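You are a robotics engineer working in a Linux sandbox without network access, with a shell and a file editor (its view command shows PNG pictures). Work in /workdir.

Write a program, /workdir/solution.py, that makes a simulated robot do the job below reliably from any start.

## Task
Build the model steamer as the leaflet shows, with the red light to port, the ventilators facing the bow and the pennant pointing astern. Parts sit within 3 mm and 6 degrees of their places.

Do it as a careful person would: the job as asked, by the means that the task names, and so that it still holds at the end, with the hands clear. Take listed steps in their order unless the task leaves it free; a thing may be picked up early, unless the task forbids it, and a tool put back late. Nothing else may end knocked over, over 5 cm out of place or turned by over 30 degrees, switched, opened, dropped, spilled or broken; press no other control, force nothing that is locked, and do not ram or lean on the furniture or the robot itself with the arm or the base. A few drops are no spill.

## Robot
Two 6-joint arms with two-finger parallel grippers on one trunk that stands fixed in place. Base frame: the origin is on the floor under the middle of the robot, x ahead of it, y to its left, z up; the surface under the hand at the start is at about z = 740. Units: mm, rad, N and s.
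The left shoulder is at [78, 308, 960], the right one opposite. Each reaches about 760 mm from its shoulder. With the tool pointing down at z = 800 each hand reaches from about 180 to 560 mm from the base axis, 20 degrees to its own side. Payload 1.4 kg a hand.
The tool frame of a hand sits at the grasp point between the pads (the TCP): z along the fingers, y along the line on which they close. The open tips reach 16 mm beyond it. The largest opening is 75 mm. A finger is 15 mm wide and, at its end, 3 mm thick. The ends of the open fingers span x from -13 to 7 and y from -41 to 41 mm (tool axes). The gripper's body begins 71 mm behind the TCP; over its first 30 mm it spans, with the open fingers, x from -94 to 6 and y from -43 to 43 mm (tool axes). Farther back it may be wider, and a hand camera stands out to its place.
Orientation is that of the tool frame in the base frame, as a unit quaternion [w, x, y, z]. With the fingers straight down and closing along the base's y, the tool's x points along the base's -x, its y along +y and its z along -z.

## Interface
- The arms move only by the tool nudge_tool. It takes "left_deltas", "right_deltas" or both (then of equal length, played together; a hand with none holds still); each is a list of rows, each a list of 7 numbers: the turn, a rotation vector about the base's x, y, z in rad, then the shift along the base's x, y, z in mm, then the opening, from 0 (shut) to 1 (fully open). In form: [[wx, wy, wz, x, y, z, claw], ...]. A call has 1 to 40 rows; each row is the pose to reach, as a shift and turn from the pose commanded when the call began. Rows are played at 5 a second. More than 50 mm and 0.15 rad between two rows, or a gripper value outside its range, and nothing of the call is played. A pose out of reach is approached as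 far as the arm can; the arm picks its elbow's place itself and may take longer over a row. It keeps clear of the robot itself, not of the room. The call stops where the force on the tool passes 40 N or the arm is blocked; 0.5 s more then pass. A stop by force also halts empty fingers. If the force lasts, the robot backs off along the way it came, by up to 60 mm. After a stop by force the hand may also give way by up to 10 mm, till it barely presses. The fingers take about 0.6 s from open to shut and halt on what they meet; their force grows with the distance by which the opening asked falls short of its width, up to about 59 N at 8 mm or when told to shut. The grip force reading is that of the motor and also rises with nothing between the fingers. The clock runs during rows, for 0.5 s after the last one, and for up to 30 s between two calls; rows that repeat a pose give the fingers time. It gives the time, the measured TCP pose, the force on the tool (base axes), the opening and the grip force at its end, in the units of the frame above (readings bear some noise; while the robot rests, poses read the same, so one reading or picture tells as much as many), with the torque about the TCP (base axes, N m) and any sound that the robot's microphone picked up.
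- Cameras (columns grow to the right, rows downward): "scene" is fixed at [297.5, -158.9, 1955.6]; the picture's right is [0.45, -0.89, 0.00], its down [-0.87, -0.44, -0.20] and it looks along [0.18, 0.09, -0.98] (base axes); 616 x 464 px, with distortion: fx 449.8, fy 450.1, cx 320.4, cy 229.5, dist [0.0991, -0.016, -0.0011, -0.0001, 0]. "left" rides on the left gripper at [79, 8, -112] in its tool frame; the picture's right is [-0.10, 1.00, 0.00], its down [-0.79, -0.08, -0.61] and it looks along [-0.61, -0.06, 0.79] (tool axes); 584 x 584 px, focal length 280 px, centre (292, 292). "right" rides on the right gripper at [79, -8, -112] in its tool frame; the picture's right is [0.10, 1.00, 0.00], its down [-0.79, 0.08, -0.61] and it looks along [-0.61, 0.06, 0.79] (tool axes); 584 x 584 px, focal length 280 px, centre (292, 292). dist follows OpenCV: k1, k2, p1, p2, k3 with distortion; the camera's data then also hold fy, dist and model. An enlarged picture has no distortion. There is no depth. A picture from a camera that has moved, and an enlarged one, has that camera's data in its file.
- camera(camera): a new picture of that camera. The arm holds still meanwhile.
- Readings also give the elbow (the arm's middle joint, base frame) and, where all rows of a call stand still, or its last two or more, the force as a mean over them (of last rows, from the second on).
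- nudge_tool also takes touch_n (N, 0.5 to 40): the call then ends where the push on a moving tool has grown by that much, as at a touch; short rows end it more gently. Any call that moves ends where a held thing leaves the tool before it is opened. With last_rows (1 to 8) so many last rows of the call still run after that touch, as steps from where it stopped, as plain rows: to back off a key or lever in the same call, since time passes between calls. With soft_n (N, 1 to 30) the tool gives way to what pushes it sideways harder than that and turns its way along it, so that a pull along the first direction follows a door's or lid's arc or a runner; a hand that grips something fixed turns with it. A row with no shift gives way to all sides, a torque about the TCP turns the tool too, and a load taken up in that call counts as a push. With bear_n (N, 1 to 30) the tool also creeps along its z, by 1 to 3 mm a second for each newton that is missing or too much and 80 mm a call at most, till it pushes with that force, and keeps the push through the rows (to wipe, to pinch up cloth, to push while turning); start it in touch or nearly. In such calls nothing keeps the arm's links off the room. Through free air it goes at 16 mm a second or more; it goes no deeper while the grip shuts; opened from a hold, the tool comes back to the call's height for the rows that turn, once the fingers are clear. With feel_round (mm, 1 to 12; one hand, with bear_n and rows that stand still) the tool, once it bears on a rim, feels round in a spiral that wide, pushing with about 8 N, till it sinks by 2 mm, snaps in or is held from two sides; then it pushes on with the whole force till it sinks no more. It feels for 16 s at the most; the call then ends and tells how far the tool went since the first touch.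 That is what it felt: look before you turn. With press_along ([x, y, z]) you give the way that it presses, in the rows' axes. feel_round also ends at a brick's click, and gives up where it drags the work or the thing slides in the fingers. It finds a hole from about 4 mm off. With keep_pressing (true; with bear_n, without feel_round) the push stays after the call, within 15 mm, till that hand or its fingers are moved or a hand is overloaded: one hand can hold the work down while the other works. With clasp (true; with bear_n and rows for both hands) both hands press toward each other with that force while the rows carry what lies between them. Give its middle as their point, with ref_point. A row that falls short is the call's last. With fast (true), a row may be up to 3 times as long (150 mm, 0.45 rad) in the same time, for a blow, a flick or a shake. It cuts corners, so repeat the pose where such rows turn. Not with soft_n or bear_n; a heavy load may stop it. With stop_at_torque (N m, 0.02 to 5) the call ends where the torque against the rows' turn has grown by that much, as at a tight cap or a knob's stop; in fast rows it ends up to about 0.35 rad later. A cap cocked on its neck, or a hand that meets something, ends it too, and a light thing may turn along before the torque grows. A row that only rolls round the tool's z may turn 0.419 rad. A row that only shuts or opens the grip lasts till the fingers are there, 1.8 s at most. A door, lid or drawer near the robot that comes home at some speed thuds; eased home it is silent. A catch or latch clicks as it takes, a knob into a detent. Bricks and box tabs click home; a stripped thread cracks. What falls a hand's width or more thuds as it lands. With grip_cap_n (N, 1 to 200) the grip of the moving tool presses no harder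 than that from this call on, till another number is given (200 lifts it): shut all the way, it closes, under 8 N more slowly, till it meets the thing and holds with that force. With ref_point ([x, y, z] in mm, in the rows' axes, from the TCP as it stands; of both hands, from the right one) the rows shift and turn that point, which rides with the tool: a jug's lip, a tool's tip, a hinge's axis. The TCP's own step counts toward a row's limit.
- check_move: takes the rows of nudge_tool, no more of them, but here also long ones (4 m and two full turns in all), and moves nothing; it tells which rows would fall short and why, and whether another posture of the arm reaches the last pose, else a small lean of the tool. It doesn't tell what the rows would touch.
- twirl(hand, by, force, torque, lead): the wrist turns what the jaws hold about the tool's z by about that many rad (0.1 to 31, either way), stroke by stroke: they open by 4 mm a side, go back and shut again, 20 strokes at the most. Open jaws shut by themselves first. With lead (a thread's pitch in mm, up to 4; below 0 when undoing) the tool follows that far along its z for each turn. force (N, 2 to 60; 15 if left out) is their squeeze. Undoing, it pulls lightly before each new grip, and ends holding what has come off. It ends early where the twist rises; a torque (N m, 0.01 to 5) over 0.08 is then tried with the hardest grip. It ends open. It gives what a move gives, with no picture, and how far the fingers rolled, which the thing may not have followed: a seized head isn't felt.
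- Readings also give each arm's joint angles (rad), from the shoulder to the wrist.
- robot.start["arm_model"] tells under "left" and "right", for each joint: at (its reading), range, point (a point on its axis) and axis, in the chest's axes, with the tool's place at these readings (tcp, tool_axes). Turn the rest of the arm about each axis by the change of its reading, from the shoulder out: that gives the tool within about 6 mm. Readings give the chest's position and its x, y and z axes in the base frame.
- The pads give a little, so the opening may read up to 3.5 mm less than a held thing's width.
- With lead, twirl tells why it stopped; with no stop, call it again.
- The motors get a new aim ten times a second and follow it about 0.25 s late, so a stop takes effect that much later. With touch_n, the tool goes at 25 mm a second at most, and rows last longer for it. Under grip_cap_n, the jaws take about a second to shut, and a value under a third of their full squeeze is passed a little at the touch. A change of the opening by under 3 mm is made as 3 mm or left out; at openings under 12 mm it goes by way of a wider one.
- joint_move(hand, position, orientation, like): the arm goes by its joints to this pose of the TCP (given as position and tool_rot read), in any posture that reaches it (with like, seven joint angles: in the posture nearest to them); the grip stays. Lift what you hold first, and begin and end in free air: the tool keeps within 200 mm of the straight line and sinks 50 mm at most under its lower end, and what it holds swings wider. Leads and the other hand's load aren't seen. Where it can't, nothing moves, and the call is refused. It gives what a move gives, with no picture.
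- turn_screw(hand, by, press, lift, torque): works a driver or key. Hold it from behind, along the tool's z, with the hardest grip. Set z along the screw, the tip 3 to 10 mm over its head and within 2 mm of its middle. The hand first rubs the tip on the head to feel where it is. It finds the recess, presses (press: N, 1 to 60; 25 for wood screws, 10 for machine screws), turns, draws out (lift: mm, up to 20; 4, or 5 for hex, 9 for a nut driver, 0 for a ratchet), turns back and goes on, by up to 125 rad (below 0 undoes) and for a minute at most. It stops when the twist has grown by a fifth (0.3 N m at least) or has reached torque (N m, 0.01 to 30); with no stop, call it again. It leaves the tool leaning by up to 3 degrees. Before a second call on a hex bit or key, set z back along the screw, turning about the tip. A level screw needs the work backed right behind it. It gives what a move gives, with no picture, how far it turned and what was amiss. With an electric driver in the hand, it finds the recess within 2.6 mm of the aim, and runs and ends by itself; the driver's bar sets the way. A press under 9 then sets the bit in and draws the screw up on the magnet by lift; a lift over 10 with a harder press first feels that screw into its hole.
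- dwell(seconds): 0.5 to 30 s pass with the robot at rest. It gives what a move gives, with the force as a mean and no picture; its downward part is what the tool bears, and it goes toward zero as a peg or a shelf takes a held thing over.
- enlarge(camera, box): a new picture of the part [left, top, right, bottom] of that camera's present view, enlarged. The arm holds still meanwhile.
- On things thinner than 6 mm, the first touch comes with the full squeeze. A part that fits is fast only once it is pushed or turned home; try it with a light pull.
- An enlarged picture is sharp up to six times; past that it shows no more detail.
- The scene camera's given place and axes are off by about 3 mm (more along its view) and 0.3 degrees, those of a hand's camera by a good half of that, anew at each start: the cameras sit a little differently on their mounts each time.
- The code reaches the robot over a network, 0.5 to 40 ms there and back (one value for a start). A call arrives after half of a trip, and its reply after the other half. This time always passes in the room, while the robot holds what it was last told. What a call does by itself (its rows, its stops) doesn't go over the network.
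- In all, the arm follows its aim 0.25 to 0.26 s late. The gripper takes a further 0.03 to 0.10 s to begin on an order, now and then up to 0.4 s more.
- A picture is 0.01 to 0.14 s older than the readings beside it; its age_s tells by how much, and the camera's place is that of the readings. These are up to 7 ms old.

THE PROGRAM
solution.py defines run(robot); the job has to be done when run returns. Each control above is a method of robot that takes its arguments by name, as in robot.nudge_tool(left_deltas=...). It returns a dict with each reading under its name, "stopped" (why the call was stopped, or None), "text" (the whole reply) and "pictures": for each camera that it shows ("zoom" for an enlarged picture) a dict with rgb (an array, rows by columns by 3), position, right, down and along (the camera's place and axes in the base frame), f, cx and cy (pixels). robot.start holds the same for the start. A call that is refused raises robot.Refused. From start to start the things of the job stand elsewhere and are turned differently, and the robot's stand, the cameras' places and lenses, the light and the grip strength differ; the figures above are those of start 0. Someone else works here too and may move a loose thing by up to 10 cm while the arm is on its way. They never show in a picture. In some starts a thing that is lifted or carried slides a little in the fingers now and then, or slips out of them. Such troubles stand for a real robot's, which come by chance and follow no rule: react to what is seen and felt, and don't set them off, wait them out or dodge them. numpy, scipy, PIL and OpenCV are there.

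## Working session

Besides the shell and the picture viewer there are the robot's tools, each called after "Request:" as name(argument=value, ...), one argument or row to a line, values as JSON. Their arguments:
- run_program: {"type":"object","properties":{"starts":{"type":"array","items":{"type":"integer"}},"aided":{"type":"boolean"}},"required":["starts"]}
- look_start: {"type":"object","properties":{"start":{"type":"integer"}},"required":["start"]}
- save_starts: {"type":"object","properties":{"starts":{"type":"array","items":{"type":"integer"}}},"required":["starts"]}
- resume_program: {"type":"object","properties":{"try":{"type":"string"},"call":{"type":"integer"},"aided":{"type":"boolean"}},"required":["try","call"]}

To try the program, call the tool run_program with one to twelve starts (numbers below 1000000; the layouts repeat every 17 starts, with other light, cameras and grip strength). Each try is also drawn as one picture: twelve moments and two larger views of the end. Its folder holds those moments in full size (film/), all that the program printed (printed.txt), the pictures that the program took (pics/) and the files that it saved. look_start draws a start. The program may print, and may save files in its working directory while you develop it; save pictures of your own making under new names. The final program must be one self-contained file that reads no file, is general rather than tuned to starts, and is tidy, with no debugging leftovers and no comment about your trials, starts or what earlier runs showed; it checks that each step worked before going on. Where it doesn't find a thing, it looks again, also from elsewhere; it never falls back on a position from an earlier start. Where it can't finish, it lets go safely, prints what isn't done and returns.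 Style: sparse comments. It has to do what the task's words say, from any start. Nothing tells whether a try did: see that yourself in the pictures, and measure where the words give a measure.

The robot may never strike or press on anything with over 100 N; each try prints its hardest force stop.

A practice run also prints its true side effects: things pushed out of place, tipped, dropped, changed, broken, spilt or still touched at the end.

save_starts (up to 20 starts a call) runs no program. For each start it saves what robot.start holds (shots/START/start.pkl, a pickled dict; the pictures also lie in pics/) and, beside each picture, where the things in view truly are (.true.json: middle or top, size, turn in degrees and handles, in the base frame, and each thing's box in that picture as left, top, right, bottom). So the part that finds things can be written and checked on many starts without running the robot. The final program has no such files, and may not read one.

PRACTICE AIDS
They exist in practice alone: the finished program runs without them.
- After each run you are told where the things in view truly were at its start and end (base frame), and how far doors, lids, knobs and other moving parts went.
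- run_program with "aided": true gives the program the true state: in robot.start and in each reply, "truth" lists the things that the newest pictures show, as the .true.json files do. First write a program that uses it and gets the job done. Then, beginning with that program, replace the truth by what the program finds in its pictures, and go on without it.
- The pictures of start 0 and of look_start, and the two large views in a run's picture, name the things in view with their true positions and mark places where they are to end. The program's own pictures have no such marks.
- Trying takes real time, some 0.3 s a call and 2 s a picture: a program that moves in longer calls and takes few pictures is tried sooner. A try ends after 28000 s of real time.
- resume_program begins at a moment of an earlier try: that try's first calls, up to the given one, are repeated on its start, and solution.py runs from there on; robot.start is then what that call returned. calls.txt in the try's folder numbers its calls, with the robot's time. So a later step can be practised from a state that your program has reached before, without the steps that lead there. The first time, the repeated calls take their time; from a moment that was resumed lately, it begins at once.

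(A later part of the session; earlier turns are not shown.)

View /workdir/v/m.png

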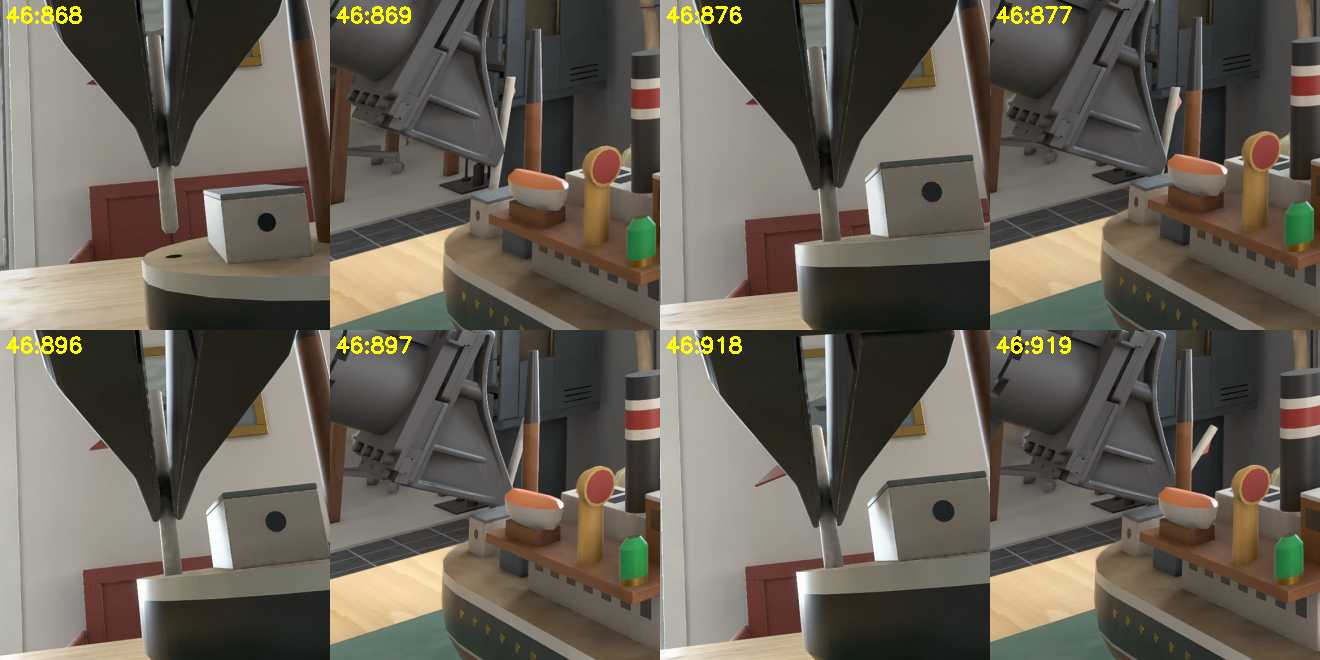

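```bash
cd /workdir && ls && wc -c src/*.py
```

```text
ba.py
bench
build.py
cal0.pkl
cal1.pkl
cal2.pkl
colours.pkl
ctl.py
dev.py
devold.py
dry.py
dry2.py
e1.py
e10.py
e11.py
e12.py
e2.py
e3.py
e4.py
e5.py
e6.py
e7.py
e8.py
e9.py
ed.py
fake.py
finger.pkl
fl.py
k0_old.py
lib0.py
lint.py
log.pkl
mkbench.py
mkviews.py
mont.py
nf.py
notes.txt
o1.txt
o2.txt
out.pkl
par.json
pics
pmodels.py
runs
shots
solution.py
src
src_ctx10
src_ctx3
src_ctx4
src_ctx5
src_ctx6
src_ctx7
src_ctx8
src_ctx9
start0
t.py
t1.py
t10.py
t11.py
t12.py
t13.py
t14.py
t15.py
t16.py
t17.py
t18.py
t19.py
t2.py
t20.py
t21.py
t22.py
t23.py
t24.py
t25.py
t26.py
t27.py
t28.py
t29.py
t3.py
t30.py
t31.py
t31old.py
t32.py
t33.py
t34.py
t35.py
t36.py
t37.py
t38.py
t39.py
t4.py
t40.py
t41.py
t42.py
t43.py
t44.py
t45.py
t46.py
t47.py
t48.py
t49.py
t5.py
t50.py
t51.py
t52.py
t53.py
t54.py
t55.py
t56.py
t57.py
t58.py
t59.py
t6.py
t60.py
t61.py
t62.py
t63.py
t64.py
t65.py
t66.py
t67.py
t68.py
t69.py
t7.py
t70.py
t71.py
t72.py
t73.py
t74.py
t75.py
t76.py
t77.py
t78.py
t79.py
t8.py
t80.py
t81.py
t9.py
truth.pkl
v
views
x1.py
x2.py
x3.py
x4.py
  2039 src/a_math.py
  5738 src/b_shape.py
 10778 src/c_kit.py
  9861 src/d_see.py
 15231 src/e_arm.py
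  9720 src/f_hand.py
  8706 src/g_site.py
  6585 src/h_find.py
 16239 src/i_search.py
 14197 src/j_plan.py
 20044 src/k_act.py
  9927 src/l_job.py
  4147 src/zdev.py
133212 total
```

```bash
cd /workdir && cat src/a_math.py src/b_shape.py src/c_kit.py
```

```text
"""Builds the model steamer: finds the parts by fitting their shapes to pictures, then sets them by sight."""
import contextlib
import copy
import itertools
import math

import cv2
import numpy as np
from scipy.sparse.csgraph import dijkstra
from scipy.spatial import ConvexHull
from scipy.spatial.transform import Rotation

# ---------------------------------------------------------------- poses

DEG = math.pi / 180
UP = np.array([0.0, 0.0, 1.0])
norm = np.linalg.norm


def rx(a):
    c, s = math.cos(a), math.sin(a)
    return np.array([[1, 0, 0], [0, c, -s], [0, s, c]])


def ry(a):
    c, s = math.cos(a), math.sin(a)
    return np.array([[c, 0, s], [0, 1, 0], [-s, 0, c]])


def rz(a):
    c, s = math.cos(a), math.sin(a)
    return np.array([[c, -s, 0], [s, c, 0], [0, 0, 1]])


def rotmat(w):
    return cv2.Rodrigues(np.array(w, float))[0]


def rotvec(R):
    return Rotation.from_matrix(R).as_rotvec()


def pose(p=(0, 0, 0), R=None):
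    T = np.eye(4)
    T[:3, 3] = p
    if R is not None:
        T[:3, :3] = R
    return T


def inv(T):
    return pose(-T[:3, :3].T @ T[:3, 3], T[:3, :3].T)


def apply(T, P):
    return np.asarray(P, float) @ T[:3, :3].T + T[:3, 3]


def shifted(T, d):
    return pose(T[:3, 3] + d, T[:3, :3])


def twist(x, pivot):
    """The motion that turns by x[:3] about the pivot and shifts by x[3:]."""
    R = rotmat(x[:3])
    return pose(pivot - R @ pivot + x[3:], R)


def gap(A, B):
    """Turn and shift, in the outer axes, that take pose A to pose B."""
    return np.r_[rotvec(B[:3, :3] @ A[:3, :3].T), B[:3, 3] - A[:3, 3]]


def motion(move, pivot):
    """The inverse of twist."""
    return gap(pose(pivot), move @ pose(pivot))


def unit(v):
    return v / max(norm(v), 1e-9)


def wrap(a):
    return (a + math.pi) % (2 * math.pi) - math.pi


def thinned(points, cell):
    return points[np.unique(np.floor(points / cell), axis=0, return_index=True)[1]]


def yaw_of(T):
    return math.atan2(T[1, 0], T[0, 0])


def tilt_of(T):
    return math.acos(max(-1.0, min(1.0, T[2, 2])))


# ---------------------------------------------------------------- shapes made of convex solids


def box(x0, x1, y0, y1, z0, z1):
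    return np.array(list(itertools.product((x0, x1), (y0, y1), (z0, z1))), float)


def block(lx, ly, z0, z1, x=0.0, y=0.0):
    return box(x - lx / 2, x + lx / 2, y - ly / 2, y + ly / 2, z0, z1)


def lathe(profile, x=0.0, y=0.0, n=32):
    a = np.arange(n) * 2 * math.pi / n
    return np.array([(x + r * math.cos(t), y + r * math.sin(t), z) for r, z in profile for t in a])


def rod(r, z0, z1, x=0.0, y=0.0, n=32):
    return lathe([(r, z0), (r, z1)], x, y, n)


def mirrored(rows):
    return np.array([(x, s * y, z) for x, y, z in rows for s in (1, -1)], float)


# Usual log(red / green), log(blue / green) and log brightness of each colour, and how much they vary.
COLOURS = {
    'white': ((0.03, -0.09, 5.1), (0.07, 0.08, 0.45)), 'grey': ((-0.07, 0.01, 4.55), (0.06, 0.06, 0.35)),
    'dark': ((0.02, -0.1, 3.7), (0.11, 0.15, 0.55)), 'blue': ((-0.45, 0.37, 4.2), (0.2, 0.13, 0.55)),
    'brass': ((0.13, -0.92, 3.9), (0.16, 0.27, 0.7)), 'brown': ((0.38, -0.33, 4.24), (0.08, 0.08, 0.3)),
    'green': ((-0.65, -0.68, 4.1), (0.35, 0.18, 0.5)), 'orange': ((0.55, -0.5, 4.6), (0.11, 0.14, 0.3)),
    'red': ((1.05, -0.36, 3.9), (0.33, 0.2, 0.5)), 'teak': ((0.42, -0.54, 3.8), (0.12, 0.14, 0.4)),
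    'yellow': ((0.24, -0.66, 4.6), (0.08, 0.14, 0.45)), 'wood': ((0.15, -0.31, 4.95), (0.06, 0.08, 0.3)),
    'shade': ((0.2, -0.39, 4.55), (0.06, 0.07, 0.3)), 'glare': ((0.06, -0.19, 5.42), (0.05, 0.06, 0.13)),
    'mat': ((-0.26, -0.17, 4.0), (0.07, 0.06, 0.4)),
}


class Shape:
    """Convex solids (points, colour), with samples along their edges and on their faces."""

    def __init__(self, solids, step=1.0):
        self.solids = [np.asarray(points, float) for points, _ in solids]
        self.colours = np.array([list(COLOURS).index(colour) for _, colour in solids])
        self.points = np.vstack(self.solids)
        self.low, self.high = self.points.min(0), self.points.max(0)
        self.centre = (self.low + self.high) / 2
        self.radius = norm(self.points - self.centre, axis=1).max()
        hulls = [ConvexHull(points) for points in self.solids]
        self.planes = [np.unique(h.equations.round(5), axis=0) for h in hulls]
        self.boxes = np.array([(points.min(0), points.max(0)) for points in self.solids])
        rng = np.random.default_rng(0)
        edges, faces, first = [], [], 0
        for k, (hull, points) in enumerate(zip(hulls, self.solids)):
            normals = hull.equations[:, :3]
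            for i, corners in enumerate(hull.simplices):
                for c, j in enumerate(hull.neighbors[i]):
                    if j > i and normals[i] @ normals[j] < 0.99999:
                        a, b = np.delete(corners, c)
                        length = norm(points[a] - points[b])
                        n = max(1, round(length / step))
                        edges += [(first + a, first + b, (m + 0.5) / n, length / n, *normals[i], *normals[j])
                                  for m in range(n) if length > 0.3]
                tri = points[corners]
                area = norm(np.cross(tri[1] - tri[0], tri[2] - tri[0])) / 2
                n = int(area / (2 * step) ** 2 + rng.random())
                faces += [(*p, *normals[i], k) for p in rng.dirichlet((1, 1, 1), n) @ tri]
            first += len(points)
        edges, faces = rng.permutation(np.array(edges)), rng.permutation(np.array(faces))
        self.ends, self.share, self.length = edges[:, :2].astype(int), edges[:, 2:3], edges[:, 3]
        self.n1, self.n2 = edges[:, 4:7], edges[:, 7:10]
        a, b = self.points[self.ends[:, 0]], self.points[self.ends[:, 1]]
        self.edge, self.along = a + (b - a) * self.share, (b - a) / norm(b - a, axis=1)[:, None]
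        self.crease = (self.n1 * self.n2).sum(1) < math.cos(33 * DEG)
        faces = faces[self.distance(faces[:, :3] + 0.06 * faces[:, 3:6]) > 0.03]
        self.skin, self.skin_normal = faces[:, :3], faces[:, 3:6]
        self.skin_colour = self.colours[faces[:, 6].astype(int)]
        self.patch = (2 * step) ** 2

    def distance(self, P, reach=10.0):
        """About how far points lie outside the shape, up to reach."""
        out = np.full(len(P), float(reach))
        for planes, (low, high) in zip(self.planes, self.boxes):
            near = np.flatnonzero(((P > low - reach) & (P < high + reach)).all(1))
            if len(near):
                Q = P[near]
                boxed = norm(np.maximum(np.maximum(low - Q, Q - high), 0), axis=1)
                d = (Q @ planes[:, :3].T + planes[:, 3]).max(1)
                out[near] = np.minimum(out[near], np.where(d > 0, np.maximum(d, boxed), d))
        return out

    def hides(self, eye, P, margin=0.0):
        """Which points the shape hides from the eye."""
        hidden = np.zeros(len(P), bool)
        rays = P - eye
        reach = norm(rays, axis=1)
        rays = rays / reach[:, None]
        middles = self.boxes.mean(1) - eye
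        radii = norm(self.boxes[:, 1] - self.boxes[:, 0], axis=1) / 2 + margin
        ahead = rays @ middles.T
        close = ((middles ** 2).sum(1) - ahead ** 2 < radii ** 2) & (ahead - radii < reach[:, None])
        for k in np.flatnonzero(close.any(0)):
            i, planes = np.flatnonzero(close[:, k] & ~hidden), self.planes[k]
            slope = rays[i] @ planes[:, :3].T
            slope[np.abs(slope) < 1e-9] = 1e-9
            t = (margin - planes[:, :3] @ eye - planes[:, 3]) / slope
            enter = np.where(slope < 0, t, 0).max(1)
            leave = np.where(slope > 0, t, np.inf).min(1)
            hidden[i] = enter < np.minimum(leave - 0.05, reach[i] - 0.4)
        return hidden


# ---------------------------------------------------------------- the kit
# Ship axes: x to the bow, y to port, z up from the mat. A part's origin is the middle of its foot.

MAT_TOP, MAT_THICK, MAIN_DECK = 750.0, 10.0, 84.6
MAT = (-378.9, 378.9, -264.0, 63.6)
TABLE = (-594.0, 594.0, -289.0, 494.0)
SHEER = [(-220, 0.01), (-218, 10.7), (-212, 20.7), (-200, 31.5), (-185, 39.6), (-160, 47.2), (-130, 50.1), (60, 50.1),
         (100, 48.0), (130, 42.6), (160, 33.1), (185, 21.8), (205, 10.2), (220.2, 0.01)]
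RACK_HOLES = {'foremast': (230, -240, 0), 'mainmast': (280, -240, 0), 'flagstaff': (330, -240, 0)}
BIG = ('boat deck', 'saloon', *RACK_HOLES)


def peg(x, y, z, r, h, bevel=1.2):
    return lathe([(r, z), (r, z + h - bevel), (r - bevel, z + h)], x, y, 20), 'wood'


def hole(r, z, x=0.0, y=0.0):
    return rod(r, z - 0.1, z + 0.1, x, y, 24), 'dark'


def slipway():
    """What stands fast: the hull on its stand, the mat and the rack."""
    z = MAIN_DECK
    return [(mirrored([(x, y, h) for x, y in SHEER for h in (z, z - 6.4)]), 'wood'),
            hole(2.95, z, -208), hole(4.9, z, -148), hole(4.9, z, 145),
            (block(27, 38, z, z + 6.6, -118), 'brown'), (block(27, 38, z, z + 6.6, 108), 'brown'),
            peg(-35, 0, z, 2.6, 39.5), peg(25, 0, z, 2.6, 39.5), peg(178, 0, z, 2.8, 10.3),
            peg(-178, 12, z, 2.3, 8.3), peg(-178, -12, z, 2.3, 8.3),
            (block(317, 87.6, 0, 11.3), 'dark'), (box(*MAT, -1, 0), 'mat'), (box(210, 350, -255, -225, 0, 20), 'yellow')]


def trim():
    """The bits that stand fast and have neither the table's colour nor the mat's."""
    rim = [(mirrored([(x, y + 1, MAIN_DECK - h) for x, y in SHEER for h in (6, 7)]), 'dark')]
    return rim + slipway()[:-2] + slipway()[-1:]


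def belly():
    rows = [(x * k, y * k * k, z) for x, y in SHEER for k, z in ((0.995, 76), (0.98, 52))]
    return [(mirrored(rows + [(-170, 10, 22), (185, 2, 22), (-120, 30, 24), (100, 30, 24)]), 'dark')]


def easel():
    return [(np.array([(x, y, z) for x in (105, 560) for y, z in ((140, -10), (295, 295), (340, -10))], float), 'white')]


def saloon():
    windows = [(block(9.7, 0.4, 12.2, 20.8, 20 * k, y), 'dark') for k in range(-3, 4) for y in (28, -28)]
    return [(block(150, 56, 0, 28), 'white'), hole(3.05, 28, 30), hole(3.05, 28, -30), *windows]


def boat_deck():
    pegs = ((-61, 38, 2.1, 7), (-33, 38, 2.1, 7), (22, 38, 3.1, 10), (72, 41, 2.6, 8), (63, 12, 2.6, 10))
    return [(block(170, 98, 0, 4.7), 'brown'), (box(-66, 36, -13, 13, 4.7, 19.7), 'white'), peg(14, 0, 19.7, 5, 16, 1.5),
            *[(block(11.7, 15.8, 19.6, 19.9, x), 'dark') for x in (-52, -34, -16)],
            *[peg(x, s * y, 4.7, r, h) for x, y, r, h in pegs for s in (1, -1)]]


def wheelhouse():
    return [(block(29.8, 43.8, 0, 28), 'teak'), (block(29.8, 43.8, 28, 30), 'white'), peg(0, 0, 30, 2.9, 8),
            *[(block(0.4, 10, 14.7, 24, x, y), 'dark') for x in (14.9, -14.9) for y in (-13, 0, 13)],
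            *[(block(18.2, 0.4, 14.7, 24, 0, y), 'dark') for y in (21.9, -21.9)]]


def cabin():
    ports = [(rod(2.8, y - 0.2, y + 0.2, 0, 11.6, 20)[:, [0, 2, 1]], 'dark') for y in (21.9, -21.9)]
    return [(block(27.9, 43.8, 0, 20.1), 'white'), (block(27.9, 43.8, 20.1, 22), 'grey'), *ports]


def hatch():
    return [(block(34, 45.9, 0, 15.7), 'grey'), *[(block(2.1, 45, 15.6, 16, x), 'dark') for x in (8, -8)]]


def funnel():
    bands = (0, 35.9, 41, 50.9, 56, 67.9)
    return [(rod(12.96, a, b), c) for a, b, c in zip(bands, bands[1:], ('dark', 'white', 'red', 'white', 'dark'))]


def binnacle():
    return [(lathe([(7.47, 0), (7.47, 13), (5.8, 18), (3.35, 20)]), 'brass')]


def capstan():
    return [(lathe([(9.05, 0), (9.05, 3.3), (6.15, 9.4)]), 'blue'), (rod(6.5, 3, 13.9), 'blue'), (rod(11, 13.9, 18.9), 'blue')]


def side_light(colour):
    return [(rod(6.5, 0, 3), 'brass'), (lathe([(6.5, 3), (6.5, 15), (3.05, 19)]), colour)]


def barrel():
    return [(rod(9, 0, 16), 'white'), (rod(4, -0.1, 16.1), 'dark')]


def ventilator():
    ahead = pose((0, 0, 35), ry(math.pi / 2))
    cowl, mouth = lathe([(3, -7.1), (6.85, -3), (9, 3.9), (9.05, 8)], n=16), rod(7.75, 7.8, 8.35, n=16)
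    return [(rod(6.25, 0, 32), 'yellow'), (apply(ahead, cowl), 'yellow'), (apply(ahead, mouth), 'red')]


def lifeboat():
    def ring(z, beam, length):
        lines = ((0, 10.1), (10, 9.45), (19, 7.8), (26, 5.4), (30.5, 3), (33, 0.3))
        return [(s * x * length / 33, y * beam, z) for x, y in lines for s in (1, -1)]
    ridge = [(s * x, 0.4, z) for x, z in ((10, 22.6), (30.5, 21)) for s in (1, -1)]
    return [(block(41.7, 12.8, 0, 9.9), 'teak'), (mirrored(ring(18.8, 1, 33) + ridge), 'orange'),
            (mirrored(ring(18.8, 1, 33) + ring(12.7, 0.92, 31.3) + ring(7.8, 0.57, 26.5)), 'white')]


def foremast():
    return [(lathe([(3.4, 0), (4.9, 1.5), (5.1, 105)]), 'yellow'), (rod(7.05, 105, 108), 'yellow'),
            (lathe([(3.6, 108), (3.6, 151.5), (2.1, 153)]), 'yellow')]


def mainmast():
    return [(lathe([(3.3, 0), (4.8, 1.5), (4.8, 99.7)]), 'teak'), (lathe([(4.8, 99.7), (2.9, 145)]), 'dark')]


def flagstaff():
    return [(lathe([(2.1, 0), (3.1, 1), (3.1, 80)]), 'white'),
            (mirrored([(3.1, 0.7, 58.4), (3.1, 0.7, 78), (36, 0.7, 68)]), 'red')]


class Kind:
    """A sort of part: its shape, the turns that leave it the same, its ways of lying and where to pinch it."""

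    def __init__(self, solids, order, step, pinch_at, pinch_turns=(0,), leans=(0,), pegs_apart=0.0, widest=68.0, either_end=False):
        self.shape, self.round, self.pegs_apart, self.widest = Shape(solids, step), order > 2, pegs_apart, widest
        self.same = np.array([pose(R=rz(2 * math.pi * k / order)) for k in range(order)])
        if either_end:
            self.same = np.vstack([self.same, self.same @ twist(np.r_[math.pi, 0, 0, 0, 0, 0], self.shape.centre)])
        self.pinch_at, self.pinch_turns, self.leans = np.array(pinch_at, float), pinch_turns, leans
        volumes = [ConvexHull(points).volume for points in self.shape.solids]
        self.mass_centre = np.average(self.shape.boxes.mean(1), 0, volumes)
        self.rests = self.find_rests()
        surface = np.vstack([self.shape.points, self.shape.edge, self.shape.skin])
        self.rim = thinned(surface, self.shape.radius / 3.5)

    def apart(self, T, others):
        """About how far the part's ends would move from one pose to each of the others."""
        centre = self.shape.centre
        shift = norm(others[:, :3, :3] @ centre + others[:, :3, 3] - apply(T, centre), axis=1)
        turn = norm(others[:, :3, 2] - T[:3, 2], axis=1)
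        if not self.round:
            turn += norm(others[:, None, :3, 0] - self.same[:, :3, 0] @ T[:3, :3].T, axis=2).min(1)
        return shift + turn * self.shape.radius

    def tipping(self, rest):
        """How far the part can be tilted from a way of lying and still rock back."""
        points = (self.shape.points - self.mass_centre) @ rest[:3, :3].T
        foot = points[points[:, 2] < points[:, 2].min() + 0.1]
        return min(math.atan2((foot @ rz(k * math.pi / 8)[0]).max(), -foot[0, 2]) for k in range(16))

    def find_rests(self):
        """The poses in which it lies still on a level top, upright first."""
        points, rests, downs = self.shape.points - self.mass_centre, [np.eye(4)], [-UP]
        facets = ConvexHull(points).equations
        for *down, depth in facets[np.argsort(-facets[:, 3])]:
            R = Rotation.align_vectors([-UP], [down])[0].as_matrix()
            rocked = [rz(k * math.pi / 4) @ (0.16, 0, -1) @ R for k in range(8)]
            steady = min((points @ unit(d)).max() for d in rocked) > -depth - 0.03
            if steady and (self.same[:, :3, :3] @ down @ np.transpose(downs)).max() < 0.9:
                downs.append(down)
                rests.append(pose((*-(R @ self.mass_centre)[:2], -(self.shape.points @ R[2]).min()), R))
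        return rests


def make_kinds():
    def axis(*heights):
        return [(0, 0, z) for z in heights]

    def leans(most, step):
        return range(-most, most + 1, step)
    square, around = (0, 90), range(0, 360, 15)
    return {
        'saloon': Kind(saloon(), 2, 1.5, [(x, 0, z) for x in (-30, 0, 30) for z in (14, 18)], (0,), leans(30, 6), 60),
        'boat deck': Kind(boat_deck(), 1, 1.2, [(14, 0, 28), (14, 0, 31), (-50, 0, 14), (-15, 0, 14), (22, 0, 14)], around, leans(15, 15), 60, 28),
        'funnel': Kind(funnel(), 24, 0.8, axis(25, 36, 48, 58)),
        'wheelhouse': Kind(wheelhouse(), 2, 0.7, axis(15, 20, 24), square, leans(18, 6), 24),
        'lifeboat': Kind(lifeboat(), 2, 0.7, axis(13, 15, 17), (0,), leans(40, 8), 28),
        'ventilator': Kind(ventilator(), 1, 0.5, axis(14, 20, 34), around),
        'binnacle': Kind(binnacle(), 24, 0.4, axis(7, 9.5, 12)),
        'green light': Kind(side_light('green'), 24, 0.4, axis(7, 9.5, 12), (0,), leans(8, 8)),
        'red light': Kind(side_light('red'), 48, 0.4, axis(7, 9.5, 12), (0,), leans(8, 8)),
        'capstan': Kind(capstan(), 24, 0.5, axis(12, 16)),
        'stern cabin': Kind(cabin(), 2, 0.7, axis(11, 14, 17), square, leans(18, 6), 24),
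        'hatch cover': Kind(hatch(), 2, 0.7, axis(8, 10, 12), square, leans(24, 6), 40),
        'flagstaff': Kind(flagstaff(), 1, 0.5, axis(36, 46, 72), around, widest=7),
        'mainmast': Kind(mainmast(), 24, 0.7, axis(42, 55, 70, 90)),
        'foremast': Kind(foremast(), 24, 0.7, axis(42, 55, 70, 90)),
        'lamp': Kind(barrel(), 24, 0.4, axis(6, 8, 10, 12), either_end=True),
    }


# The leaflet's order: the part, what carries it, its place there, its turn, and how far it slides home.
LEAFLET = [
    ('saloon', None, (-5, 0, MAIN_DECK), 0, 39.5),
    ('boat deck', None, (-5, 0, MAIN_DECK + 28), 0, 11.5),
    ('wheelhouse', 'boat deck', (63, 0, 4.7), 0, 10),
    ('funnel', 'boat deck', (14, 0, 19.7), 0, 16),
    ('lifeboat', 'boat deck', (-47, 38, 4.7), 0, 7),
    ('lifeboat', 'boat deck', (-47, -38, 4.7), 0, 7),
    ('ventilator', 'boat deck', (22, 38, 4.7), 0, 10),
    ('ventilator', 'boat deck', (22, -38, 4.7), 0, 10),
    ('red light', 'boat deck', (72, 41, 4.7), 0, 8),
    ('green light', 'boat deck', (72, -41, 4.7), 0, 8),
    ('binnacle', 'wheelhouse', (0, 0, 30), 0, 8),
    ('capstan', None, (178, 0, MAIN_DECK), 0, 10.3),
    ('hatch cover', None, (-118, 0, MAIN_DECK), 0, 6.6),
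    ('hatch cover', None, (108, 0, MAIN_DECK), 0, 6.6),
    ('stern cabin', None, (-178, 0, MAIN_DECK), 0, 8.3),
    ('foremast', None, (145, 0, MAIN_DECK - 22), 0, 22),
    ('mainmast', None, (-148, 0, MAIN_DECK - 22), 0, 22),
    ('flagstaff', None, (-208, 0, MAIN_DECK - 22), 180, 22),
    ('lamp', 'foremast', (0, 0, 108), 0, 45),
]
STAGES = [(0,), (1,), (2, 3), (4, 5), (6, 7), (8, 9, 10), (11, 12, 13, 14), (15, 16, 17), (18,)]
```

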